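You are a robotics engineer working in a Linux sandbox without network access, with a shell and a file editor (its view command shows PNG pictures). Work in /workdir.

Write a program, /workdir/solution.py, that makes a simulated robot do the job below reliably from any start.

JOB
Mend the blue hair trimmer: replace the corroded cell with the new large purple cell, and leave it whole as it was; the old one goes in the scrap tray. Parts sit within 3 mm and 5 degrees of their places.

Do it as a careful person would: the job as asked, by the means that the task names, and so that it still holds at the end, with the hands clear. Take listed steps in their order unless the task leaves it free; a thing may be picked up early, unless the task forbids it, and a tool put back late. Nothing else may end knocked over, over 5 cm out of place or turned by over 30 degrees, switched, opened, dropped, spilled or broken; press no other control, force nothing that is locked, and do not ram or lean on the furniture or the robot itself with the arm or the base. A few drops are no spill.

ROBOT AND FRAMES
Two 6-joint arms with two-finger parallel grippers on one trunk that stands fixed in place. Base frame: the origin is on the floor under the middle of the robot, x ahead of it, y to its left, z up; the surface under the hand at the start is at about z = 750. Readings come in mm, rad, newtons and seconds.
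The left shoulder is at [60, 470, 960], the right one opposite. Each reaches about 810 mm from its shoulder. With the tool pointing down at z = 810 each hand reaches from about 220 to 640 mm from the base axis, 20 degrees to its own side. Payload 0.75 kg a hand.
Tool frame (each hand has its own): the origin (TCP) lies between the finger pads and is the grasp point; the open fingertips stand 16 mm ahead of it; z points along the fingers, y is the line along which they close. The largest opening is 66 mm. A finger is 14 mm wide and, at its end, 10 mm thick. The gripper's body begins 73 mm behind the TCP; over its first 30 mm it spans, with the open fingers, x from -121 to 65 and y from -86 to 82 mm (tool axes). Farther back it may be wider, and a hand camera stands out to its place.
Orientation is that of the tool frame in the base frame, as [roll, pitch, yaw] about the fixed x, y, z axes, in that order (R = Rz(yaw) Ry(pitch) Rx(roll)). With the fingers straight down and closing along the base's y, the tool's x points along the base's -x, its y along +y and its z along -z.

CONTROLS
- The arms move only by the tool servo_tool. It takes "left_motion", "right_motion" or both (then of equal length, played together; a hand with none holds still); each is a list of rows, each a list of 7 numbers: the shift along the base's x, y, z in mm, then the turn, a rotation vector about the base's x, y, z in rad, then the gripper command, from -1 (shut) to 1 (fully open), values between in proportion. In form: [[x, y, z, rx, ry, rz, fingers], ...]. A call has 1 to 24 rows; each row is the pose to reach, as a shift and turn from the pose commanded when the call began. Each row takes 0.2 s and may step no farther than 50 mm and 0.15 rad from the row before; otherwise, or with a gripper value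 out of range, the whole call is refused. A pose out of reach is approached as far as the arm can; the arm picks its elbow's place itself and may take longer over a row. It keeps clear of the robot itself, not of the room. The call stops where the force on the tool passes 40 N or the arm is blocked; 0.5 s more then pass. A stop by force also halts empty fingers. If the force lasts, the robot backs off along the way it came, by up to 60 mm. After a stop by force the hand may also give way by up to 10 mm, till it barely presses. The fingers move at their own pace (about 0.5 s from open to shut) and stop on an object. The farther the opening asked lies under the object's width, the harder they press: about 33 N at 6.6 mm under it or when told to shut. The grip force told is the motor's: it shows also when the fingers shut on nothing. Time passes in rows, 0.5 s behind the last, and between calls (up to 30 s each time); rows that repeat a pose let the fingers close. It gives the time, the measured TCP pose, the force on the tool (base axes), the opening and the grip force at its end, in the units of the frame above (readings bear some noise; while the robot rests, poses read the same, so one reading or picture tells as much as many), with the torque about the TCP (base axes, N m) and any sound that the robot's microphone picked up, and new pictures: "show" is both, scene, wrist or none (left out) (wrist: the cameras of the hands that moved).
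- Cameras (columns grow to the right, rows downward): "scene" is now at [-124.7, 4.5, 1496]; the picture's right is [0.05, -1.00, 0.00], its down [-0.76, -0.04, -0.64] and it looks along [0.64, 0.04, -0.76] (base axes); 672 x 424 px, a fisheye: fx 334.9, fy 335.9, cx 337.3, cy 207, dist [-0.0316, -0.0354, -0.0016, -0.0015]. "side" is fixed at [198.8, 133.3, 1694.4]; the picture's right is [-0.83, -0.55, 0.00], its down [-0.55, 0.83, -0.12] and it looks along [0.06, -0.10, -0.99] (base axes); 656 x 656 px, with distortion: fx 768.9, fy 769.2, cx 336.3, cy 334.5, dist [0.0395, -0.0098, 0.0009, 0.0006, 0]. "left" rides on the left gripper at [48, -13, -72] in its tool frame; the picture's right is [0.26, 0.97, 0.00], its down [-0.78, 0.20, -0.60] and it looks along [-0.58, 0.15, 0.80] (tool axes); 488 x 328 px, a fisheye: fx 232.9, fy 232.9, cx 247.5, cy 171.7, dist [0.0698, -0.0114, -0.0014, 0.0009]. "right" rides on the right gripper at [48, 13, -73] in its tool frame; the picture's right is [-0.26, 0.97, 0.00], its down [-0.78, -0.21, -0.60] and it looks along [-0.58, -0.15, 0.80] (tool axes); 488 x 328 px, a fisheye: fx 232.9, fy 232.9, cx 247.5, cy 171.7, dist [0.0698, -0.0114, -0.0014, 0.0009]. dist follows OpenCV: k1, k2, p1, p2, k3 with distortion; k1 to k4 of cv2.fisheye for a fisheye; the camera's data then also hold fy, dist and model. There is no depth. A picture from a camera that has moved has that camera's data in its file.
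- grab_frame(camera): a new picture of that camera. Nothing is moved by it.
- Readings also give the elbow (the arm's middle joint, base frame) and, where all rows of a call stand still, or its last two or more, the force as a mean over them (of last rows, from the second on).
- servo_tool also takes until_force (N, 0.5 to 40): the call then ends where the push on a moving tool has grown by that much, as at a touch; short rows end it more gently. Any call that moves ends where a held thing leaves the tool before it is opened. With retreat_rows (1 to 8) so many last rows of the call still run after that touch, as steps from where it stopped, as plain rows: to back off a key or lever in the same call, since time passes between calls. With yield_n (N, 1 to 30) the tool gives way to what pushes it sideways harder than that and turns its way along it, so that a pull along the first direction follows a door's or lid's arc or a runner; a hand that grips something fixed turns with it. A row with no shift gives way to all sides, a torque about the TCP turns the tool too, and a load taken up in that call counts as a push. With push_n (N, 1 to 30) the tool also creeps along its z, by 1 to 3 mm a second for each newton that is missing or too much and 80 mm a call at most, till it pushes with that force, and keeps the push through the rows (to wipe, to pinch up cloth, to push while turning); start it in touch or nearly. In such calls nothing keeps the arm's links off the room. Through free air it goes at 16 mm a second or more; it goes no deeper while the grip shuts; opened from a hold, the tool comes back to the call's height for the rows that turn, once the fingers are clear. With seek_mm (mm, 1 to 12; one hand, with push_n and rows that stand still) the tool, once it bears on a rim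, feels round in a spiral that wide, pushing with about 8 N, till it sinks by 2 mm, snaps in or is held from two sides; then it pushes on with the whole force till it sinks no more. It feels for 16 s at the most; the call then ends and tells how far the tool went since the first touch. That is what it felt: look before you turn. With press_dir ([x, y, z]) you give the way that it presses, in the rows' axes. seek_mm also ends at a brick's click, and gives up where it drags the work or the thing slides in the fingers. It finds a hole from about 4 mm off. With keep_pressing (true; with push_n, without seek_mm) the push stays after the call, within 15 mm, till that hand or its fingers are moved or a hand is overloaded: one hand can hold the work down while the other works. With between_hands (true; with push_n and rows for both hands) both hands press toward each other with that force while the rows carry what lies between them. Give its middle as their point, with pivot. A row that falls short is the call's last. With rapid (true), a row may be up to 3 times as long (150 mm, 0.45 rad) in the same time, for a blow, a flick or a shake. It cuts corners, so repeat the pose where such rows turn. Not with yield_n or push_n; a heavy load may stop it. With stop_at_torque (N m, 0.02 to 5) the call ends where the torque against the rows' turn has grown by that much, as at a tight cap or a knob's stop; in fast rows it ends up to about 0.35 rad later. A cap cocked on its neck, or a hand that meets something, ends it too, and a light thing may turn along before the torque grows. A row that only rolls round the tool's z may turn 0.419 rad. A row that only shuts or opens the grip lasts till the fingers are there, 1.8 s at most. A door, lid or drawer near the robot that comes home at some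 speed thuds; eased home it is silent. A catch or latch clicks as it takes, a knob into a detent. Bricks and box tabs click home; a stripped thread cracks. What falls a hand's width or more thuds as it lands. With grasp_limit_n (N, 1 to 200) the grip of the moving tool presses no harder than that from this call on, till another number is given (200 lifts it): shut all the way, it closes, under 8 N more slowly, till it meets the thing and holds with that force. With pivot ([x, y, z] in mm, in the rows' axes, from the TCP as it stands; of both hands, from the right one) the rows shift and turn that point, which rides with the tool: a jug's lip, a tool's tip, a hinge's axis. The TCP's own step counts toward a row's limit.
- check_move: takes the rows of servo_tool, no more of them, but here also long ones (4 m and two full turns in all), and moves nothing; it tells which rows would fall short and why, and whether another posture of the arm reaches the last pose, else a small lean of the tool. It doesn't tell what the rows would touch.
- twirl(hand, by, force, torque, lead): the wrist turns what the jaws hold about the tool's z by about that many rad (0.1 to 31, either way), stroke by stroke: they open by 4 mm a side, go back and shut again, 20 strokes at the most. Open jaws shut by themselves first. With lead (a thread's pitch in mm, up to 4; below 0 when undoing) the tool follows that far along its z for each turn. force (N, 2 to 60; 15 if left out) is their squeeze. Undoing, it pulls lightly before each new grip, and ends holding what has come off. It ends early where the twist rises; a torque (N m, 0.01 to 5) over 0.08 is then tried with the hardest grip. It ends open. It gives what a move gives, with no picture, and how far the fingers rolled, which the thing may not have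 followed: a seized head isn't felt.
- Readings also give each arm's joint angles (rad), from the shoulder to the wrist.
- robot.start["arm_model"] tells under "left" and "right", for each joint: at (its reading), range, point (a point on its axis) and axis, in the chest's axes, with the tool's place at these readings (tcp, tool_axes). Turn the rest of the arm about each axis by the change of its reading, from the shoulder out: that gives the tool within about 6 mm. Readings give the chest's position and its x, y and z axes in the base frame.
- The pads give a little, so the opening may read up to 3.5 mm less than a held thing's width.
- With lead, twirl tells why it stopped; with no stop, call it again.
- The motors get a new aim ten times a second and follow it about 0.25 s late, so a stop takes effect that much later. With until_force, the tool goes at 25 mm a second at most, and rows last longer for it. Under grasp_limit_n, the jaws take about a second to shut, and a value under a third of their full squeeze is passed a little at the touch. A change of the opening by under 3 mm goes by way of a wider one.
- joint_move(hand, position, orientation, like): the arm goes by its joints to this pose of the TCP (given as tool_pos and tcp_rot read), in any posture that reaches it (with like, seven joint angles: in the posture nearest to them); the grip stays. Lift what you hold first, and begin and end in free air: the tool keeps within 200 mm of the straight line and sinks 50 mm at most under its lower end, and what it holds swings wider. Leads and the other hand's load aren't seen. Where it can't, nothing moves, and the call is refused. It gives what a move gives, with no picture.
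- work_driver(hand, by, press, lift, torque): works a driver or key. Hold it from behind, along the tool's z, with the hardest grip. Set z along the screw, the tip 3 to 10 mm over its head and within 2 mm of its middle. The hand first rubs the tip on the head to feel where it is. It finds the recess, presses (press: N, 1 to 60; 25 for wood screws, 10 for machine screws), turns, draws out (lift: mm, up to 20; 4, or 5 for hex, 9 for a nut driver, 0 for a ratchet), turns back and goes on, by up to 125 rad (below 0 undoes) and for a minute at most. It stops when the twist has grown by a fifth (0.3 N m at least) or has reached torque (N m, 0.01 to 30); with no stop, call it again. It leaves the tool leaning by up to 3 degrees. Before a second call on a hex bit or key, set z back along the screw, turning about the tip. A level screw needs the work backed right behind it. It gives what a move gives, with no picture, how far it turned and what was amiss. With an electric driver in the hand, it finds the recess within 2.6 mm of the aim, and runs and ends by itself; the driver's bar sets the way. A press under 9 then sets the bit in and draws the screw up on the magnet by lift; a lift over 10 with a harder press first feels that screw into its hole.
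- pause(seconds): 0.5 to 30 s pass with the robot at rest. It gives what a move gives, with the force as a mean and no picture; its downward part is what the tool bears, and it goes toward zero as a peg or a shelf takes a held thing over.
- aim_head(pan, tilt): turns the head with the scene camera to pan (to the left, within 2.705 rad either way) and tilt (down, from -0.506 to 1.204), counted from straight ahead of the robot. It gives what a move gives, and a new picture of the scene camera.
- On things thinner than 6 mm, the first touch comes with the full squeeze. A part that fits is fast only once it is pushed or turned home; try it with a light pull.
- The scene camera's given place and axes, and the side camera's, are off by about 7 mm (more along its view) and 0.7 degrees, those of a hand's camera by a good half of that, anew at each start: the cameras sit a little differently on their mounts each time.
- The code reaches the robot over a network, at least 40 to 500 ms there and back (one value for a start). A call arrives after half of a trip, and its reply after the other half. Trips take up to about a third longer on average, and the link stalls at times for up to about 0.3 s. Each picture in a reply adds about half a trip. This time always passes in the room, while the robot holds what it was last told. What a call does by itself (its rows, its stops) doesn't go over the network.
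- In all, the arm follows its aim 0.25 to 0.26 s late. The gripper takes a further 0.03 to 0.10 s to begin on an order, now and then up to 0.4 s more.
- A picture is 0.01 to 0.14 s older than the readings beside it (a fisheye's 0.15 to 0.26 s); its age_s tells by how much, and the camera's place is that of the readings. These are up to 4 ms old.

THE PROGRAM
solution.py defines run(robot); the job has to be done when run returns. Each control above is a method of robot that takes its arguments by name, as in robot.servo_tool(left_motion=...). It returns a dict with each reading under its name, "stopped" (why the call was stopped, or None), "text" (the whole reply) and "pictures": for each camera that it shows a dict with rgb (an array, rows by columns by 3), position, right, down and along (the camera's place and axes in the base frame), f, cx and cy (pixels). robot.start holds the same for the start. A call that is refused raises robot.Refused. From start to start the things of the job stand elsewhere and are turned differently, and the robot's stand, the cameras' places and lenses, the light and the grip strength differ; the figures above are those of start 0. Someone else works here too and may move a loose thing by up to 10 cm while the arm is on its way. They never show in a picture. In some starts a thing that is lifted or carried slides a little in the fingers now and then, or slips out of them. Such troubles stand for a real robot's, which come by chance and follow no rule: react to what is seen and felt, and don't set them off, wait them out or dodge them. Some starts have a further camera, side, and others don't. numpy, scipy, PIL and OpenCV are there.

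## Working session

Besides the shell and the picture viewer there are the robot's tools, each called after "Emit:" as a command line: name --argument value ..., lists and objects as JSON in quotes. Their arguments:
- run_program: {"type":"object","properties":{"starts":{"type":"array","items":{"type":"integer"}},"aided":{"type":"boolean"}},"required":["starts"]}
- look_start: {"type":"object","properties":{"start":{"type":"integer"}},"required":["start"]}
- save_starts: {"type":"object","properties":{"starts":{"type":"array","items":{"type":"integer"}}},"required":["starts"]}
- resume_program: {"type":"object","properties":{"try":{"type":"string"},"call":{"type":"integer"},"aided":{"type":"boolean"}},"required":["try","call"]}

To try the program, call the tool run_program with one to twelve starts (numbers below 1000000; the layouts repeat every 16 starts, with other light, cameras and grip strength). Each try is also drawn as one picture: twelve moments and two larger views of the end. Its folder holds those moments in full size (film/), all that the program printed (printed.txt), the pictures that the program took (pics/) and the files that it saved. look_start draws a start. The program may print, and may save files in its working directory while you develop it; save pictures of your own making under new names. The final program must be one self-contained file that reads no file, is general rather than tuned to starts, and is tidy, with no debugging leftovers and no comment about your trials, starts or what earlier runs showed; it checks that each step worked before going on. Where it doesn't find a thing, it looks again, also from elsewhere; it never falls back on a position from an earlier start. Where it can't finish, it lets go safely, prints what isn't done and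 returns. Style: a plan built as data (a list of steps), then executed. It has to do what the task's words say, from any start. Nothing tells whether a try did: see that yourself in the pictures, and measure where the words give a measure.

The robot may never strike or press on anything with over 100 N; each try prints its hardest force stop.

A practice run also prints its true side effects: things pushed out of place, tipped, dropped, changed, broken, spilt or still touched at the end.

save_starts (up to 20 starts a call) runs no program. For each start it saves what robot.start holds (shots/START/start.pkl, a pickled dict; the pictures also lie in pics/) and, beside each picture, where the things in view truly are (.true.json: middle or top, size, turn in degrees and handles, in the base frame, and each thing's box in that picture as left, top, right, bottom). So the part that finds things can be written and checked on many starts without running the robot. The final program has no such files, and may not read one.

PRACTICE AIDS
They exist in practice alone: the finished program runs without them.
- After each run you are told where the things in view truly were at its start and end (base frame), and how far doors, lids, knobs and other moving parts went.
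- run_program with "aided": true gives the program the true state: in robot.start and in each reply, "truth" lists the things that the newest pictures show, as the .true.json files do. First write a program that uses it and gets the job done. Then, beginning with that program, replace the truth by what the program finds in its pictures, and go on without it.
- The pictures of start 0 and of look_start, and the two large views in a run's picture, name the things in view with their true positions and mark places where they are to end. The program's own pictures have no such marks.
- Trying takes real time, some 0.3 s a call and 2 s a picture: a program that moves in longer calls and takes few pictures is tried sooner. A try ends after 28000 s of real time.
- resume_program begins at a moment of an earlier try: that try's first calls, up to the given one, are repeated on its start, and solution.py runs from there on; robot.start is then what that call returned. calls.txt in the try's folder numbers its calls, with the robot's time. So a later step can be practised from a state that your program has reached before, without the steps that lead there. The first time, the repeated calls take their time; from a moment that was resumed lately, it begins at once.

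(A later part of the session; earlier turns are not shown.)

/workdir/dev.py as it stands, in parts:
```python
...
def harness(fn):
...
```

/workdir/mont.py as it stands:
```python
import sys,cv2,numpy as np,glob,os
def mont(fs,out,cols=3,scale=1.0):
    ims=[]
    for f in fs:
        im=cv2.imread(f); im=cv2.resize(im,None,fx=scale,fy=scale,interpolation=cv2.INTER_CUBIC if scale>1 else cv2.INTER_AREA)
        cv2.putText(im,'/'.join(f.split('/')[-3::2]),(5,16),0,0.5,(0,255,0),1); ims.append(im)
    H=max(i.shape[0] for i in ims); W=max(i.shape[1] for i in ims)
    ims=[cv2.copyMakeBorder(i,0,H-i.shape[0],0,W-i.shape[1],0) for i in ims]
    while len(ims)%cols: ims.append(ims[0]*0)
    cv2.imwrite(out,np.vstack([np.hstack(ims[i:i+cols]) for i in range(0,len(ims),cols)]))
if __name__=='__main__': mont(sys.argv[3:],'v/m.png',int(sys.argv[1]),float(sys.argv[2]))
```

View /workdir/v/m.png

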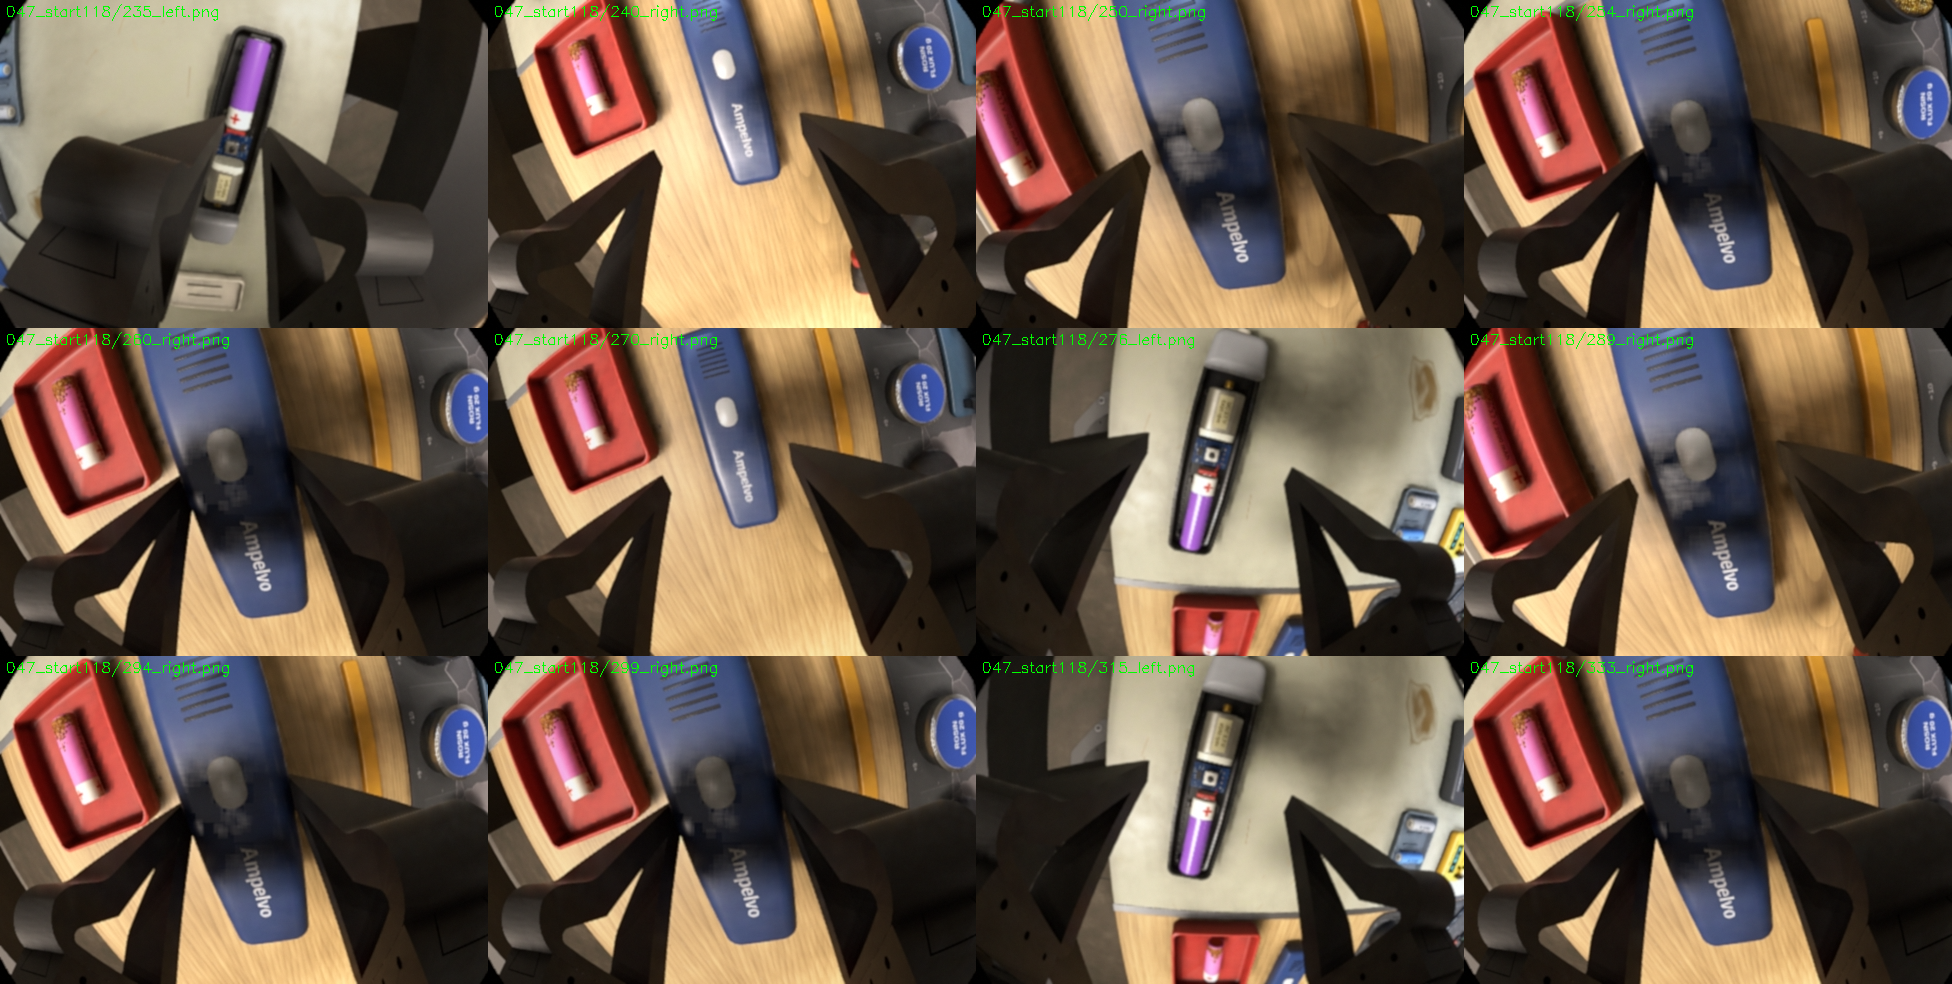

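```bash
cd /workdir; cat src/a_geometry.py | sed -n '95,185p'; python mont.py 4 1.0 $(for f in 120_left 127_left 131_left 137_left 141_left 147_left 151_left 153_left 219_left 223_left 230_left 234_left 239_left 241_left 243_left 259_left 264_left 266_left 276_left 284_left; do echo runs/047_start119/pics/$f.png; done)
```

```text
def difference(start, end):
    """Shift and rotation vector that lead from one pose to the other, in the outer frame."""
    return np.r_[end[:3, 3] - start[:3, 3], rotation_vector(end[:3, :3] @ start[:3, :3].T)]


def moved(frame, change):
    return pose(frame[:3, 3] + change[:3], rotation(change[3:]) @ frame[:3, :3])


def norm(vector):
    return float(np.linalg.norm(vector))


def unit(vectors):
    return vectors / (np.linalg.norm(vectors, axis=-1, keepdims=True) + 1e-12)


def apart(first, second):
    """Level distance and turn about the vertical between two poses."""
    return norm(second[:2, 3] - first[:2, 3]), abs(wrap(yaw_of(second) - yaw_of(first)))


def steps_between(start, end, longest, widest):
    """Evenly spaced poses that lead on from one pose to another, at most so many mm and rad apart."""
    change = difference(start, end)
    count = math.ceil(max(norm(change[:3]) / longest, norm(change[3:]) / widest, 1))
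    return [moved(start, change * share) for share in np.arange(1, count + 1) / count]


def level_paths(start, end):
    """The two straight paths between tool poses that turn about the vertical: the short way round first."""
    short = wrap(yaw_of(end) - yaw_of(start))
    for turn in (short, short - math.copysign(2 * math.pi, short)):
        rest = difference(pose(start[:3, 3], rotation(UP * turn) @ start[:3, :3]), end)
        count = math.ceil(max(norm(rest[:3]) / 18, (abs(turn) + norm(rest[3:])) / 0.08, 1))
        yield [moved(pose(start[:3, 3], rotation(UP * turn * share) @ start[:3, :3]), rest * share)
               for share in np.arange(1, count + 1) / count]


class Kinematics:
    """Closed-form model of one arm: base yaw, shoulder, elbow, forearm roll, wrist, tool roll."""

    HAND_CORNERS = np.array([(2, 66, -69), (2, -66, -69), (45, 0, -68), (-108, 0, -88), (-2, 35, -23), (-2, -35, -23)])
    TRUNK_EDGE = np.array([206, 839])  # the hand has to stay ahead of this x or above this z

    def __init__(self, start, hand):
        model = start["arm_model"][hand]
        points = np.array(model["point"]) + start["chest position"]
        tcp = np.array(model["tcp"]) + start["chest position"]
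        self.shoulder = points[1]
        self.upper = norm(points[3] - points[1])
        self.fore = norm(points[5] - points[3])
        self.hand = norm(tcp - points[5])

    def forward(self, q):
        turn = rotation(UP * q[0])
        upper = turn @ rotation((0, q[1], 0))
        fore = upper @ rotation((0, q[2], 0))
        axes = fore @ Rotation.from_euler("ZYZ", q[3:]).as_matrix()
        return pose(self.shoulder + self.upper * upper[:, 2] + self.fore * fore[:, 2]
                    + self.hand * axes[:, 2], axes)

    def joints(self, frame):
        x, y, z = frame[:3, 3] - self.hand * frame[:3, 2] - self.shoulder
        cosine = (x * x + y * y + z * z - self.upper ** 2 - self.fore ** 2) / (2 * self.upper * self.fore)
        if abs(cosine) >= 1:
            raise Failure("a pose is out of reach")
        elbow = math.acos(cosine)
        shoulder = math.atan2(math.hypot(x, y), z) - math.atan2(
            self.fore * math.sin(elbow), self.upper + self.fore * cosine)
        yaw = math.atan2(y, x)
        cy, sy, cp, sp = math.cos(yaw), math.sin(yaw), math.cos(shoulder + elbow), math.sin(shoulder + elbow)
        wrist = np.array([[cy * cp, sy * cp, -sp], [-sy, cy, 0], [cy * sp, sy * sp, cp]]) @ frame[:3, :3]
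        return np.array([yaw, shoulder, elbow, math.atan2(wrist[1, 2], wrist[0, 2]),
                         math.atan2(math.hypot(wrist[0, 2], wrist[1, 2]), wrist[2, 2]),
                         math.atan2(wrist[2, 1], -wrist[2, 0])])

    def torques(self, q, force):
        """Joint torques (N m) with which the tool exerts a force (N)."""
        here = self.forward(q)[:3, 3]
        return np.array([(self.forward(q + 1e-4 * axis)[:3, 3] - here) @ force for axis in np.eye(6)]) * 10

    def margin(self, frame):
        """How far (rad, or 100 mm) a pose keeps from the arm's limits and the trunk; below 0 it is unusable."""
        slack = self.upper + self.fore - 4 - norm(frame[:3, 3] - self.hand * frame[:3, 2] - self.shoulder)
        if slack < -3:
            return -1.0
        q = self.joints(frame)
        gap = (transform(frame, self.HAND_CORNERS)[:, ::2] - self.TRUNK_EDGE).max(1).min()
        return min(slack / 100, gap / 100, 1.38 - q[1], 2.6 - q[2], 1.9 - abs(q[3]), q[4] - 0.25, 2.12 - q[4],
                   2.97 - abs(q[5]))
```

View /workdir/v/m.png

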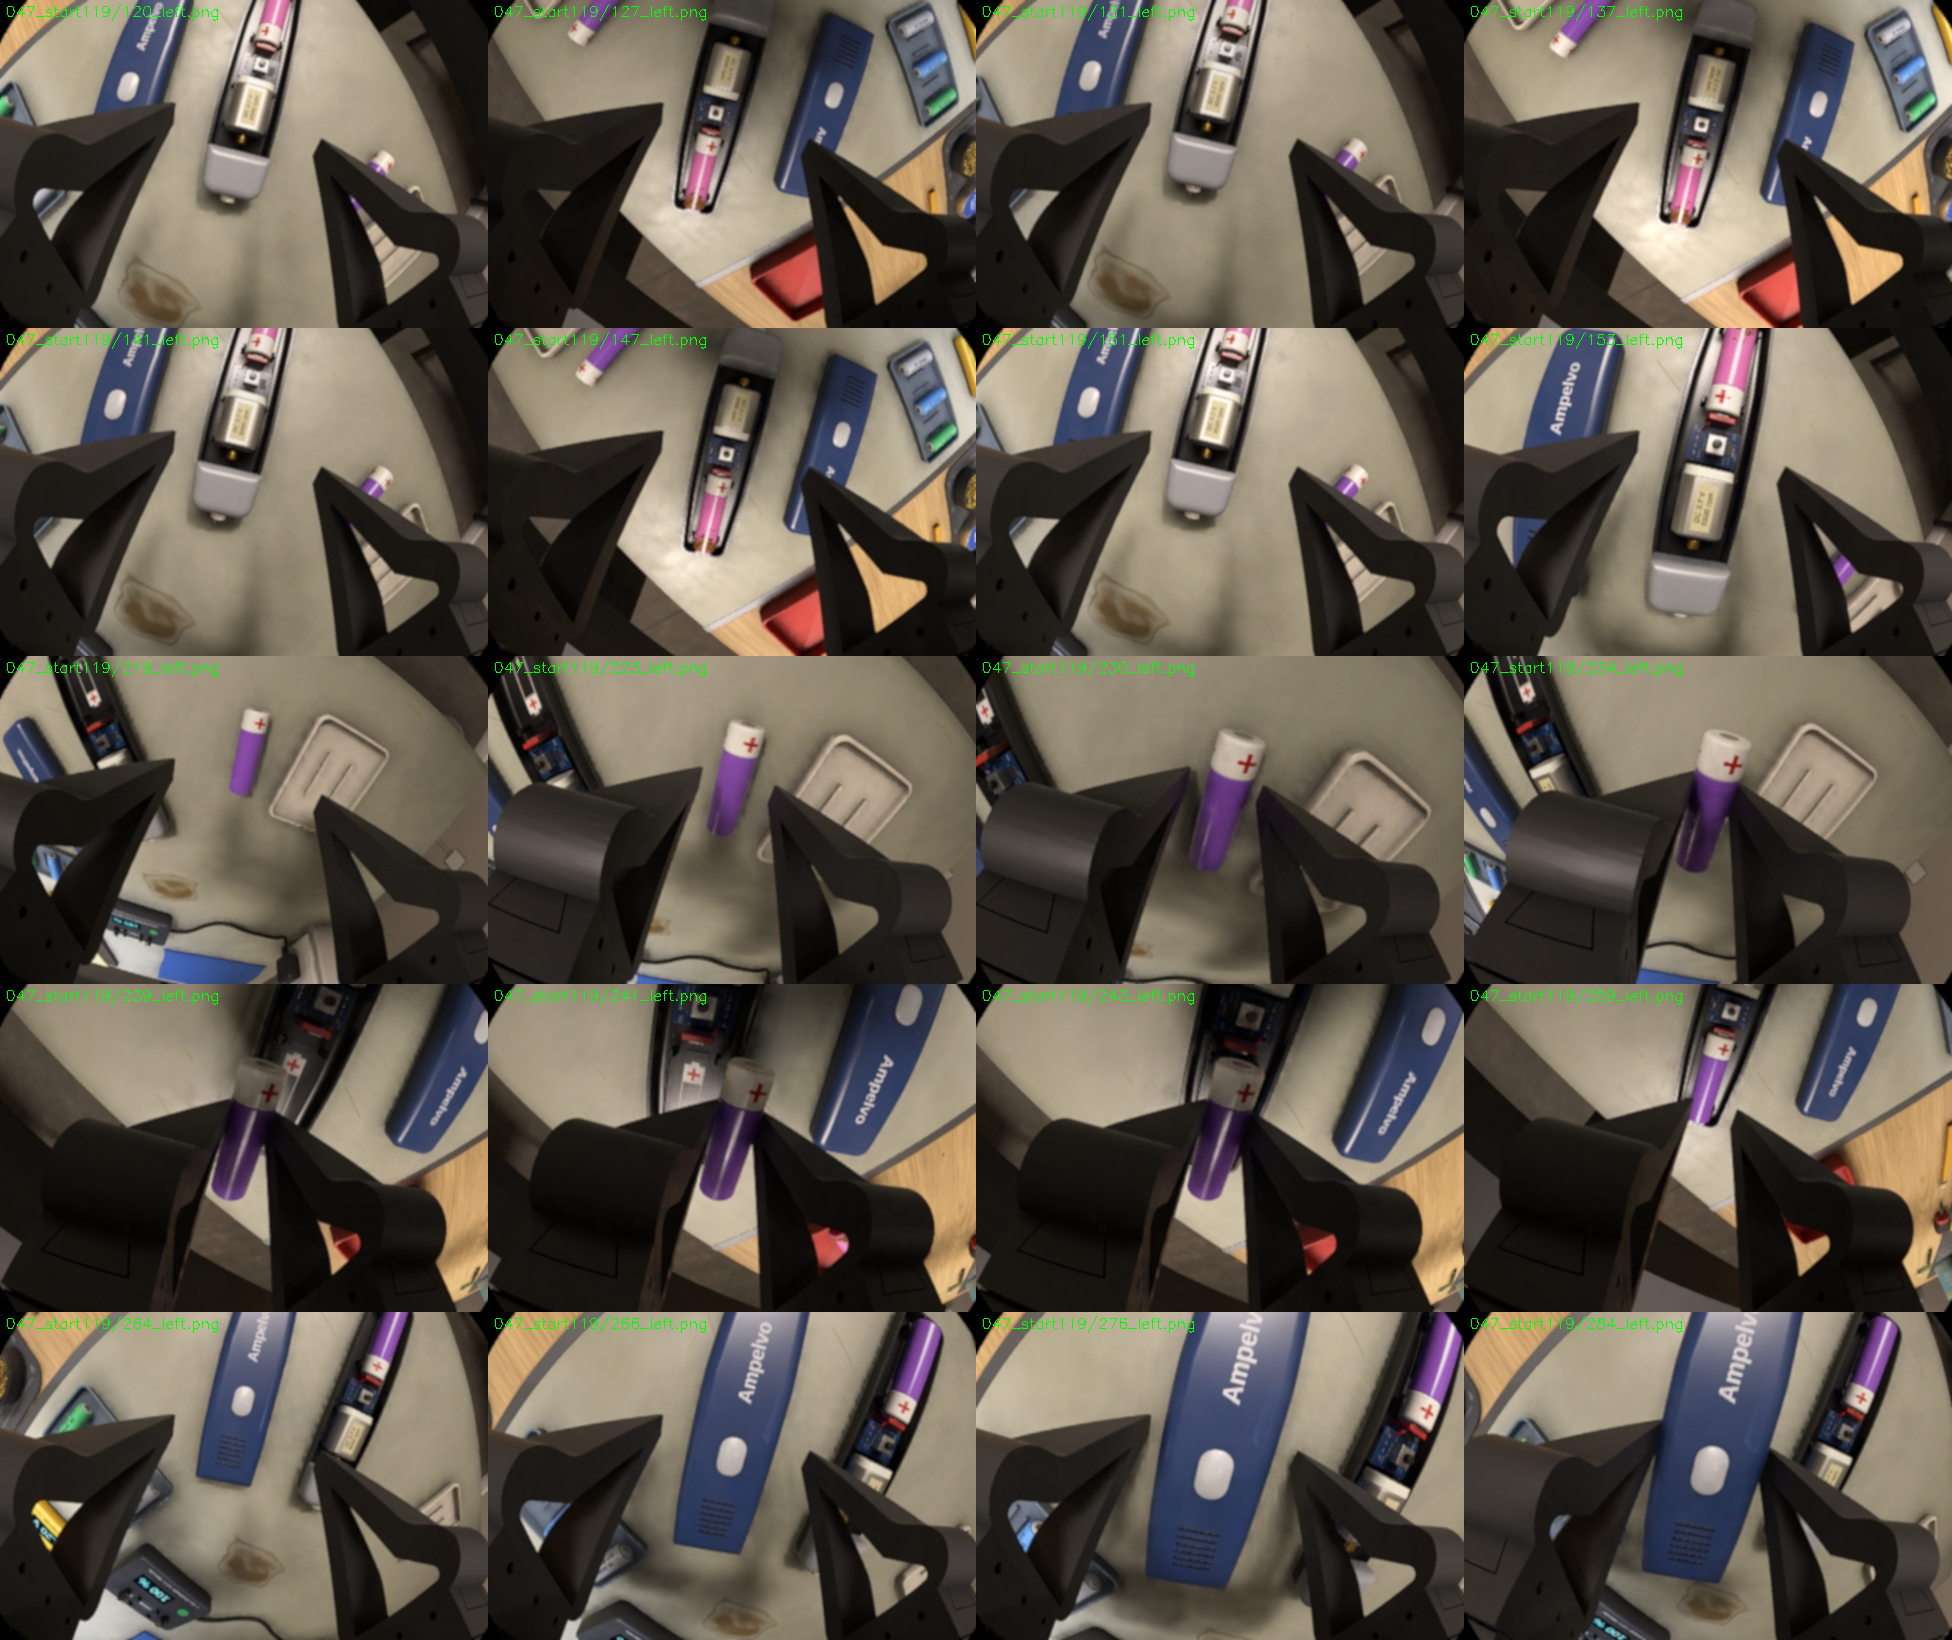

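```bash
cd /workdir; sed -n '150,260p' dev.py | cut -c1-220 | grep -n "nowhere" ; grep -n "nowhere" -B6 -A6 dev.py | cut -c1-200
```

```text
(no output)
```

```bash
cd /workdir; tail -30 dev.py | cut -c1-200; cat src/d_fit.py
```

```text
        if _HUNTS[0]>=3: raise RuntimeError('three hopeless hunts: '+thing.name)
        raise
Job.hunt=hunt
def drill_seat(px,quota,chance=0.35):
    """drops right above the seat"""
    rng=np.random.default_rng(int(abs(px.start['left_tool_pos'][0]*1000))+SEED); quota=dict(quota)
    send=Hand.send
    def slip_send(hand,commands):
        t=hand.load
        if isinstance(t,Part) and quota.get(t.name,0)>0:
            tr=next(o for o in hand.rig.belief.owners if getattr(o,'name','')=='trimmer')
            m=inverse(tr.pose@t.fitting.seat)@hand.pose@hand.held
            if norm(m[:2,3])<8 and m[2,3]>11 and not hand.rig.snapped and rng.random()<chance:
                quota[t.name]-=1; w=hand.width; hand.load=None; hand.opening=min(w+10,66)
                try: Arm.send(hand,commands[:2]+[commands[:2][-1]]*3); Arm.send(hand,[raised(hand.command,h) for h in (10,20,30)])
                except Failure as f: print('x',f)
                hand.opening=0
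                try: Arm.send(hand,[hand.command]*3)
                except Failure as f: print('x',f)
                hand.load=t; px.grab_frame(camera=hand.side)
                print(f'Trouble: DROP {t.name} [{len(px.log)}] from {m[:3,3]} -> {tru2(px,TRUE_NAME[t.name])}')
                raise Failure('the held thing left the tool')
        send(hand,commands)
    Hand.send=slip_send
    pull=Job.pull_off
    def pull2(job,part):
        pull(job,part)
        if part is job.cover and quota['cover']<1: quota['cover']=quota.pop('again',0)
    Job.pull_off=pull2
    job_run(px)


# ---------------------------------------------------------------- fitting shapes to pictures

def densify(line, spacing=1.0):
    along = np.r_[0, np.cumsum(np.linalg.norm(np.diff(line[:, :3], axis=0), axis=1))]
    places = np.linspace(0, along[-1], int(along[-1] / spacing) + 2)
    return np.stack([np.interp(places, along, column) for column in line.T], 1)


class Solid:
    """A convex part. Its outline is an edge, across which the colour changes by `tint` going in."""

    def __init__(self, points, tint=None, behind=()):
        self.points, self.tint, self.behind = np.asarray(points, float), tint, behind

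    def curve(self, seen):
        rays = unit(transform(seen, self.points))
        axis = unit(unit(rays.min(0) + rays.max(0)) + unit(rays.mean(0)))
        side = unit(np.cross(axis, (0.3, 0.9, -0.3)))
        flat = rays @ np.stack([side, np.cross(axis, side)], 1) / np.maximum(rays @ axis, 0.02)[:, None]
        order = cv2.convexHull(flat.astype(np.float32), returnPoints=False)[:, 0]
        points = densify(self.points[np.r_[order, order[0]]])
        return points, np.ones(len(points), bool)

    def mask(self, view, seen):
        image = np.zeros(view.rgb.shape[:2], np.uint8)
        pixels = view.project(transform(seen, self.curve(seen)[0]))
        return cv2.fillPoly(image, [np.round(pixels).astype(np.int32)], 1)


class Seam:
    """A line on a surface; seen from outside, the colour to its right differs by `tint`."""

    def __init__(self, points, normals, tint, behind=()):
        line = densify(np.hstack([points, np.broadcast_to(normals, np.shape(points))]))
        self.points, self.normals, self.tint, self.behind = line[:, :3], unit(line[:, 3:]), tint, behind

    def curve(self, seen):
        toward_camera = unit(inverse(seen)[:3, 3] - self.points)
        return self.points, (toward_camera * self.normals).sum(1) > 0.25


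def edge_points(view, features, seen):
    """Points about 4 pixels apart on the visible edges: 3-D places, image normals, tints."""
    height, width = view.hidden.shape
    found = []
    for feature in features:
        points, visible = feature.curve(seen)
        pixels = view.project(transform(seen, points))
        steps = np.gradient(pixels, axis=0)
        along = np.cumsum(np.linalg.norm(steps, axis=1))
        visible = visible & (np.diff(along // 4, prepend=0) > 0)
        blocked = view.hidden
        for solid in feature.behind:
            blocked = blocked | cv2.dilate(solid.mask(view, seen), np.ones((3, 3)))
        column, row = np.round(pixels).astype(int).T
        visible &= (column > 2) & (column < width - 3) & (row > 2) & (row < height - 3)
        visible[visible] = blocked[row[visible], column[visible]] == 0
        normals = unit(steps[visible]) @ np.array([[0, 1], [-1, 0]])
        tints = np.tile(feature.tint if feature.tint is not None else (0, 0, 0), (visible.sum(), 1))
        found.append(np.hstack([points[visible], normals, tints]))
    found = np.vstack(found)
    return found[:, :3], found[:, 3:5], found[:, 5:]


def match_edges(view, pixels, normals, tints, reach):
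    """How far along each normal the best edge lies, and how much it counts (0 to 1)."""
    offsets = np.arange(-reach - 1.5, reach + 1.51, 0.5)
    tangents = normals[:, ::-1] * (1, -1)
    lines = pixels[:, None] + offsets[None, :, None] * normals[:, None]
    colours = sum(view.sample(view.tone, lines + side * tangents[:, None]) for side in (-1.3, 0, 1.3)) / 3
    change = colours[:, 4:] - colours[:, :-4]
    offsets = offsets[2:-2]
    strength = np.where(tints.any(1)[:, None], np.einsum("nkc,nc->nk", change, tints),
                        np.linalg.norm(change, axis=2) / 1.7)
    before, middle, after = strength[:, :-2], strength[:, 1:-1], strength[:, 2:]
    peaks = (middle > before) & (middle >= after) & (middle > 0)
    merit = peaks * np.sqrt(np.abs(middle)) * np.exp(-0.5 * (offsets[1:-1] / (0.7 * reach)) ** 2)
    rows, best = np.arange(len(pixels)), merit.argmax(1)
    before, middle, after = before[rows, best], middle[rows, best], after[rows, best]
    fraction = 0.5 * (before - after) / np.minimum(before - 2 * middle + after, -1e-6)
    weights = peaks[rows, best] * np.clip((middle - 0.25) / 0.9, 0, 1)
    return offsets[1:-1][best] + 0.5 * np.clip(fraction, -1, 1), weights


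Fit = namedtuple("Fit", "seen share count information")


def fit(view, features, guess, spread):
    """Refine a thing's pose in the camera's frame.

    `spread` is how uncertain the guess is: three shifts and three turns in the thing's own axes.
    Gives the pose, the share and number of its edges that were found, and what they tell of it.
    """
    seen = guess
    stiffness = np.diag(1 / np.asarray(spread, float) ** 2)
    for reach in (7, 5, 4, 3, 3, 2.5):
        points, normals, tints = edge_points(view, features, seen)
        if len(points) < 10:
            return Fit(guess, 0.0, 0, None)
        pixels = view.project(transform(seen, points))
        offsets, weights = match_edges(view, pixels, normals, tints, reach)
        slopes = np.stack([((view.project(transform(seen, points + 0.1 * axis)) - pixels) * normals).sum(1)
                           for axis in np.eye(3)], 1) / 0.1
        jacobian = np.hstack([slopes, np.cross(points, slopes)])
        pull = difference(np.eye(4), inverse(seen) @ guess)
        step = np.zeros(6)
        for scale in np.array([0.6, 0.4, 0.3, 0.25, 0.25]) * reach:
            misses = offsets - jacobian @ step
            trust = weights / (1 + (misses / scale) ** 2) ** 2 / max(1.0, scale) ** 2
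            step = np.linalg.solve(jacobian.T * trust @ jacobian + stiffness,
                                   jacobian.T * trust @ offsets + stiffness @ pull)
        seen = seen @ moved(np.eye(4), step)
    good = (weights > 0.2) & (np.abs(offsets - jacobian @ step) < 1.2)
    return Fit(seen, good.sum() / max(len(good), 40), int(good.sum()), jacobian.T * trust @ jacobian)


def best_fit(view, features, guess, spread, shifts, yaws=(0.0,)):
    """Like `fit`, but first looks for the thing at these shifts and yaws from the guess."""
    points, normals, tints = edge_points(view, features, guess)
    tinted = np.flatnonzero(tints.any(1))
    if len(tinted) < 12:
        return Fit(guess, 0.0, 0, None)
    chosen = tinted[::max(1, len(tinted) // 60)]
    points, normals, tints = points[chosen], normals[chosen], tints[chosen]
    contrast = []
    for yaw in yaws:
        pixels = view.project(transform(guess, points @ rotation(UP * yaw).T + shifts[:, None]))
        change = view.sample(view.tone, pixels + 3 * normals) - view.sample(view.tone, pixels - 3 * normals)
        contrast.append(np.clip((change * tints).sum(2), -1, 2).mean(1))
    contrast = np.array(contrast)
    best = Fit(guess, 0.0, 0, None)
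    for nudge in (None, None, None, (0, 0, 5), (0, 0, -5), (0, 2, 0), (0, -2, 0)):
        if nudge is None:
            turn, place = np.unravel_index(contrast.argmax(), contrast.shape)
            contrast[:, np.linalg.norm(shifts - shifts[place], axis=1) < 4] = -9
            start = pose(shifts[place], rotation(UP * yaws[turn]))
        else:
            so_far = inverse(guess) @ best.seen
            start = pose(so_far[:3, 3] + nudge, rotation(UP * yaw_of(so_far)))
        best = max(best, fit(view, features, guess @ start, spread), key=lambda result: result.share)
        if best.share > 0.88 or (nudge and best.share < 0.4):
            break
    return best


def lattice(reaches, steps):
    """A grid of shifts about zero."""
    axes = [np.arange(-(reach // step), reach // step + 1) * step for reach, step in zip(reaches, steps)]
    return np.stack(np.meshgrid(*axes), -1).reshape(-1, 3)
```

```bash
cd /workdir; sed -i 's/_HUNTS\[0\]>=3/_HUNTS[0]>=LIMIT/; s/^SEED=0/SEED=0; LIMIT=2/' dev.py; cat > solution.py <<'EOF'
import sys; sys.path.insert(0,'/workdir')
import dev
dev.LIMIT=1; dev.REPEATS=2 
import os
if os.getcwd().endswith('119'): dev.REPEATS=6
run=dev.harness(dev.job_run)
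EOF
```

```text
(no output)
```

Emit:
run_program --starts '[113,118,119]' --aided true

```text
start 113: the program ran to its end; ended at 416 s after 265 calls; force stops 0; side effects: none; picture: runs/048_start113/film.png
truly, at the start (base frame, mm): large trimmer shell middle [475.0, 71.0, 764.0], turned -90.0 degrees; large purple cell middle [374.0, 96.0, 759.0], turned 171.0 degrees; blue trimmer cover middle [475.0, 54.0, 769.0], turned -90.0 degrees; scrap tray top [380.0, -185.0, 754.0], turned -90.0 degrees; scrap tray middle [380.0, -185.0, 762.0], turned -90.0 degrees; new parts tray middle [375.0, 220.0, 756.0], turned -90.0 degrees; flux brush middle [568.0, -253.0, 754.0], turned -92.0 degrees; battery cell middle [605.0, -80.0, 759.0], turned 180.0 degrees; battery cell middle [605.0, -38.0, 759.0], turned 180.0 degrees; spare cell tray middle [605.0, -40.0, 754.0], turned 90.0 degrees; brass wool pot middle [634.0, -168.0, 766.0], turned 90.0 degrees; battery cell middle [605.0, 4.0, 759.0], turned 180.0 degrees; flux tin lid middle [634.0, -248.0, 768.0], turned 90.0 degrees; flux tin middle [634.0, -248.0, 761.0], turned 90.0 degrees; cell charger plug middle [625.0, 327.0, 806.0], turned 0.0 degrees; cell charger cord middle [634.0, 235.0, 757.0]
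truly, at the end (base frame, mm): large trimmer shell middle [475.0, 78.0, 764.0], turned -92.0 degrees; large purple cell middle [472.0, 25.0, 763.0], turned -92.0 degrees; blue trimmer cover middle [474.0, 60.0, 769.0], turned -92.0 degrees; corroded cell middle [381.0, -183.0, 763.0], turned -89.0 degrees; scrap tray top [380.0, -185.0, 754.0], turned -90.0 degrees; new parts tray middle [375.0, 220.0, 756.0], turned -90.0 degrees; scrap tray middle [380.0, -185.0, 762.0], turned -90.0 degrees; stubby screwdriver middle [568.0, -410.0, 766.0], turned 95.0 degrees; contact cleaner nozzle middle [634.0, -516.0, 964.0], slid to -0.0 (shut 0.0, open 3.0); flux brush middle [568.0, -253.0, 754.0], turned -92.0 degrees; contact cleaner can middle [634.0, -508.0, 853.0], turned 90.0 degrees; cell charger plug middle [625.0, 327.0, 806.0], turned 0.0 degrees; computer mouse middle [635.0, -350.0, 772.0], turned 174.0 degrees; clear tape roll middle [632.0, -448.0, 762.0], turned 90.0 degrees; flux tin lid middle [634.0, -248.0, 768.0], turned 90.0 degrees; flux tin middle [634.0, -248.0, 761.0], turned 90.0 degrees
truly, parts that move: contact cleaner nozzle slides from 0 (shut) to 3 (open) mm: -0 at the start, -0 to -0 on the way, -0 at the end; charger button slides from 0 (shut) to 1 (open) mm: -0 at the start, -0 to -0 on the way, -0 at the end; cell charger spring contact slides from -1 (shut) to 2 (open) mm: -0.6 at the start, -0.6 to -0.6 on the way, -0.6 at the end; cell tester spring contact slides from -1 (shut) to 2 (open) mm: -0.6 at the start, -0.6 to -0.6 on the way, -0.6 at the end
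Done: the trimmer has its new cell and is closed; the corroded cell is in the scrap tray.
END calls 265 t 415.4 real 625 cpu 59

start 118: the program ran to its end; ended at 448 s after 271 calls; force stops 0; side effects: none; picture: runs/048_start118/film.png
truly, at the start (base frame, mm): large trimmer shell middle [381.0, 90.0, 764.0], turned -63.0 degrees; large purple cell middle [368.0, 422.0, 759.0], turned 153.0 degrees; blue trimmer cover middle [389.0, 75.0, 769.0], turned -63.0 degrees; scrap tray top [330.0, -85.0, 754.0], turned -90.0 degrees; scrap tray middle [330.0, -85.0, 762.0], turned -90.0 degrees; flux brush middle [518.0, -153.0, 754.0], turned -92.0 degrees; battery cell middle [555.0, 20.0, 759.0], turned 180.0 degrees; new parts tray middle [325.0, 320.0, 756.0], turned -90.0 degrees; brass wool pot middle [584.0, -68.0, 766.0], turned 90.0 degrees; battery cell middle [555.0, 62.0, 759.0], turned 180.0 degrees; spare cell tray middle [555.0, 60.0, 754.0], turned 90.0 degrees; flux tin lid middle [584.0, -148.0, 768.0], turned 90.0 degrees; battery cell middle [555.0, 104.0, 759.0], turned 180.0 degrees; flux tin middle [584.0, -148.0, 761.0], turned 90.0 degrees; soldering iron button middle [654.0, -118.0, 794.0], slid to -0.0 (shut 0.0, open 1.0); cordless soldering iron middle [654.0, -100.0, 784.0], turned 90.0 degrees
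truly, at the end (base frame, mm): large trimmer shell middle [300.0, 121.0, 764.0], turned -96.0 degrees; large trimmer motor middle [303.0, 153.0, 763.0], turned -96.0 degrees; switch board middle [299.0, 118.0, 764.0], turned -96.0 degrees; large purple cell middle [294.0, 69.0, 763.0], turned -97.0 degrees; blue trimmer cover middle [429.0, -148.0, 760.0], turned -92.0 degrees; corroded cell middle [333.0, -82.0, 763.0], turned 90.0 degrees; scrap tray top [330.0, -85.0, 754.0], turned -90.0 degrees; new parts tray middle [325.0, 320.0, 756.0], turned -90.0 degrees; contact cleaner nozzle middle [584.0, -416.0, 964.0], slid to -0.0 (shut 0.0, open 3.0); stubby screwdriver middle [518.0, -310.0, 766.0], turned 95.0 degrees; contact cleaner can middle [584.0, -408.0, 853.0], turned 90.0 degrees; cell charger plug middle [575.0, 427.0, 806.0], turned 0.0 degrees; clear tape roll middle [582.0, -348.0, 762.0], turned 90.0 degrees; cell charger cord middle [584.0, 335.0, 757.0]; scrap tray middle [330.0, -85.0, 762.0], turned -90.0 degrees; computer mouse middle [585.0, -250.0, 772.0], turned 174.0 degrees
truly, parts that move: soldering iron button slides from 0 (shut) to 1 (open) mm: -0 at the start, -0 to -0 on the way, -0 at the end; contact cleaner nozzle slides from 0 (shut) to 3 (open) mm: -0 at the start, -0 to -0 on the way, -0 at the end; charger button slides from 0 (shut) to 1 (open) mm: -0 at the start, -0 to -0 on the way, -0 at the end; cell charger spring contact slides from -1 (shut) to 2 (open) mm: -0.6 at the start, -0.6 to -0.6 on the way, -0.6 at the end
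Trouble: the cover lies elsewhere
Trouble: the trimmer isn't where it was x2
Not done: put the cover back on; put the trimmer back where it lay; take the hands clear
END calls 271 t 447.9 real 684 cpu 91

start 119: the program ran to its end; ended at 577 s after 281 calls; force stops 0; side effects: none; picture: runs/048_start119/film.png
truly, at the start (base frame, mm): large trimmer shell middle [357.0, 77.0, 764.0], turned -127.0 degrees; large purple cell middle [329.0, 199.0, 759.0], turned 11.0 degrees; blue trimmer cover middle [347.0, 63.0, 769.0], turned -127.0 degrees; scrap tray top [330.0, -135.0, 754.0], turned -90.0 degrees; new parts tray middle [325.0, 270.0, 756.0], turned -90.0 degrees; scrap tray middle [330.0, -135.0, 762.0], turned -90.0 degrees; cell charger plug middle [575.0, 377.0, 806.0], turned 0.0 degrees; cell charger cord middle [584.0, 285.0, 757.0]; battery cell middle [555.0, 54.0, 759.0], turned 180.0 degrees; cell charger middle [620.0, 140.0, 768.0], turned -90.0 degrees; battery cell middle [555.0, 12.0, 759.0], turned 180.0 degrees; spare cell tray middle [555.0, 10.0, 754.0], turned 90.0 degrees; battery cell middle [555.0, -30.0, 759.0], turned 180.0 degrees; flux brush middle [518.0, -203.0, 754.0], turned -92.0 degrees; brass wool pot middle [584.0, -118.0, 766.0], turned 90.0 degrees; flux tin lid middle [584.0, -198.0, 768.0], turned 90.0 degrees
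truly, at the end (base frame, mm): large trimmer shell middle [361.0, 82.0, 764.0], turned -128.0 degrees; large purple cell middle [329.0, 41.0, 763.0], turned -129.0 degrees; blue trimmer cover middle [350.0, 69.0, 769.0], turned -128.0 degrees; corroded cell middle [336.0, -130.0, 763.0], turned 90.0 degrees; scrap tray top [330.0, -135.0, 754.0], turned -90.0 degrees; new parts tray middle [325.0, 270.0, 756.0], turned -90.0 degrees; stubby screwdriver middle [518.0, -360.0, 766.0], turned 95.0 degrees; contact cleaner nozzle middle [584.0, -466.0, 964.0], slid to -0.0 (shut 0.0, open 3.0); contact cleaner can middle [584.0, -458.0, 853.0], turned 90.0 degrees; cell charger plug middle [575.0, 377.0, 806.0], turned 0.0 degrees; scrap tray middle [330.0, -135.0, 762.0], turned -90.0 degrees; clear tape roll middle [582.0, -398.0, 762.0], turned 90.0 degrees; flux brush middle [518.0, -203.0, 754.0], turned -92.0 degrees; computer mouse middle [585.0, -300.0, 772.0], turned 174.0 degrees; cell charger cord middle [584.0, 285.0, 757.0]; flux tin lid middle [584.0, -198.0, 768.0], turned 90.0 degrees
truly, parts that move: contact cleaner nozzle slides from 0 (shut) to 3 (open) mm: -0 at the start, -0 to -0 on the way, -0 at the end; charger button slides from 0 (shut) to 1 (open) mm: -0 at the start, -0 to -0 on the way, -0 at the end; cell charger spring contact slides from -1 (shut) to 2 (open) mm: -0.6 at the start, -0.6 to -0.6 on the way, -0.6 at the end
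Trouble: the trimmer isn't where it was
Done: the trimmer has its new cell and is closed; the corroded cell is in the scrap tray.
END calls 281 t 577.2 real 836 cpu 100
```

```bash
cd /workdir; echo 113; sed -n '/STEP put_cover_on/,/STEP put_trimmer/p' runs/048_start113/out.txt | cut -c1-170; echo 118; grep "plan\|Trouble\|STEP" runs/048_start118/out.txt | cut -c1-150;  sed -n '/STEP put_cover_on/,/Trouble/p' runs/048_start118/out.txt | cut -c1-170; echo 119; grep -B2 -A4 Trouble runs/048_start119/out.txt | cut -c1-170
```

```text
113
STEP put_cover_on log 191 t 312.6
[191] plan l wide cost 2.1 at [12.  0. 16.] axis [ 2.5 -0.  -9.7] roll 0 open 66.0 goal [454.2  36.8] -103
[194] see l cover 1.00/117 at [341.6   5.6 740.3] -69.1 d=[ 8.6 -0.3  0. ] [ 0.5 -2.4  1. ] err=[ 3.3 -1.   0.8] [-1.4  1.4  4.1]
[196] see l cover 0.99/161 at [337.4  11.5 740.7] -69.8 d=[ 0.1 -2.   0.4] [ 0.1 -0.8 -0. ] err=[3.  2.8 1.6] [0.1 2.3 3.5]
[202] see l cover 0.98/188 at [338.4  11.4 741.1] -70.1 d=[ 0.7 -0.8  0.8] [-0.6 -0.3 -0.1] err=[5.1 3.2 1.3] [0.4 3.  3.3]
[205] at grasp l t=333.0 e=[ 0.7  0.3 -0.2] [ 0.2 -0.2 -0. ] F=[ 0.4  0.7 -2.6] w=66.3 m=0.11
[206] gripped l t=335.0 e=[-0.6  0.6  1.8] [ 0.2 -0.  -0.4] F=[-0.5  0.3  0.5] w=44.7 m=0.12
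[208] held l cover 0.98/161 d=[ 0.6 -0.2  0.5] [-0.2 -0.3  0.2] w=44.7
[211] see l loaded 0.84/148 at [454.3  43.3 749.9] -104.8 d=[-5.  -0.6 -0.1] [-0.8  0.5 -1.5] err=[5.6 4.  0.7] [0.5 3.2 3.4]
[213] held l cover 1.00/165 d=[0.2 0.  0.2] [-0.1 -0.   0.1] w=44.7
[217] lower 12 l t=350.5 e=[-0.2  0.3  9.5] [-0.1  0.   0.1] F=[-0.5 -1.6  1. ] w=44.7 m=0.28
[218] lower 9 l t=351.6 e=[-0.3  1.3  6.6] [ 0.4 -0.2 -0.1] F=[3.3 6.  0.3] w=44.7 m=0.27
[219] lower 6 l t=352.8 e=[-0.7  0.3  5.1] [-0.1  0.1 -0.2] F=[-1.3 -0.7  1.8] w=44.7 m=0.27
[220] lower 3 l t=353.9 e=[0.5 0.5 0.8] [-0.1 -0.2  0.3] F=[1.3 3.5 2.5] w=44.7 m=0.26
[221] lower 0 l t=355.1 e=[0.4 0.3 0.1] [ 0.  -0.1  0.3] F=[3.6 6.3 2.4] w=44.7 m=0.26
[222] !! t=356.6 ['heard: snap']
[222] press l t=356.6 e=[0. 0. 0.] [0. 0. 0.] F=[0.8 4.9 7.8] w=44.7 m=0.26
[223] press l t=358.2 e=[0. 0. 0.] [0. 0. 0.] F=[ 0.1  2.2 13.5] w=44.7 m=0.26
[228] see l closed 0.95/140 at [454.1  40.4 748.9] -103.4 d=[-1.1 -0.  -1.1] [-0.8 -0.6  0.2] err=[ 5.1 -0.5  0.7] [-0.2  3.2  4.3]
STEP put_trimmer_back log 228 t 364.7
118
STEP survey log 0 t 0.0
STEP take_cover_off log 6 t 10.6
[6] plan l wide cost 12.0 at [5.  0.  4.5] axis [-2.5  0.  -9.7] roll 0 open 66.0 goal [300.2 129.1] -95
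[81] plan r wide cost 5.3 at [-24.8   0.2  19.7] axis [-4.6 -0.1 -8.9] roll 0.0 open 66.0 goal [ 441.  -149.8] -95
STEP scrap_old_cell log 94 t 130.3
[135] plan r wide cost 0.0 at [-7.6 -0.5 -8. ] axis [-2.2 -0.  -9.8] roll 0.0 open 19 goal [332.5 -82.5] 90
STEP fit_new_cell log 151 t 246.4
[151] plan l wide cost 3.8 at [-2.2  0.  -4. ] axis [ 4.3 -0.  -9. ] roll 0 open 32 goal [290.7  76.4] -95
STEP put_cover_on log 190 t 305.5
[190] plan r wide cost 1.0 at [12.  0. 16.] axis [-2.5  0.  -9.7] roll 0 open 66.0 goal [298. 125.] -95
Trouble: the cover lies elsewhere
[201] plan r wide cost 2.2 at [12.  0. 16.] axis [-2.5  0.  -9.7] roll 0 open 66.0 goal [298. 125.] -95
Trouble: the trimmer isn't where it was
[217] plan r wide cost 5.1 at [11.9  0.1 15.1] axis [-2.4 -0.1 -9.7] roll 0 open 66.0 goal [ 434.8 -145.5] -95
[234] plan r wide cost 2.1 at [12.  0. 16.] axis [-2.5  0.  -9.7] roll 0 open 66.0 goal [297.9 125.1] -95
Trouble: the trimmer isn't where it was
STEP clear_hands log 254 t 422.1
[256] plan r wide cost 5.3 at [12.4  0.1 14.9] axis [-2.4 -0.1 -9.7] roll 0 open 66.0 goal [ 433.  -143.9] -94
STEP put_cover_on log 190 t 305.5
[190] plan r wide cost 1.0 at [12.  0. 16.] axis [-2.5  0.  -9.7] roll 0 open 66.0 goal [298. 125.] -95
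[195] see r cover 1.00/122 at [ 453.3 -142.7  738. ] -93.9 d=[-7.4  5.3 -2.3] [ 3.9 -1.6  1.2] err=[ 3.7 -9.  -4.2] [-4.4 -0.5 -0.5]
[197] see r cover 1.00/139 at [ 460.2 -208.1  740.4] -100.6 d=[57.6 17.7  0.1] [ 0.8  0.3 -5.7] err=[  2.5 -18.4  -3. ] [-2.8  2.4 -1.4]
Trouble: the cover lies elsewhere
119
STEP scrap_old_cell log 88 t 159.1
[94] see l loaded 0.54/163 at [357.2  84.2 748.3] -138.0 d=[-1.4 -4.2 -1.7] [ 0.7  2.  -1.9] err=[ 0.7  4.8 -0.6] [ 0.6 -2.6 -0.1]
Trouble: the trimmer isn't where it was
[99] see l loaded 0.63/221 at [362.   91.7 746.5] -137.1 d=[-10.1  -6.3  -3.5] [ 0.   4.2 -1. ] err=[ 0.7  4.8 -0.6] [ 0.6 -2.6 -0.1]
[102] see l loaded 0.62/179 at [356.4  74.7 756.8] -137.3 d=[6.2 2.9 6.8] [-2.2 -1.1 -1.1] err=[ 2.4 -0.5  3.7] [-2.2 -0.2  0.8]
[104] see l loaded 0.78/357 at [358.1  83.5 750.1] -136.2 d=[-1.1 -2.4  0.1] [ 1.  -1.   0.1] err=[ 2.1  6.6 -1.8] [-2.1 -1.5  1.7]
[110] see l loaded 0.74/386 at [359.1  81.7 751.1] -136.7 d=[-0.6 -0.3  1.1] [-0.3 -0.7  0.2] err=[ 3.3  2.9 -1.6] [-0.8 -1.2  1.1]
```

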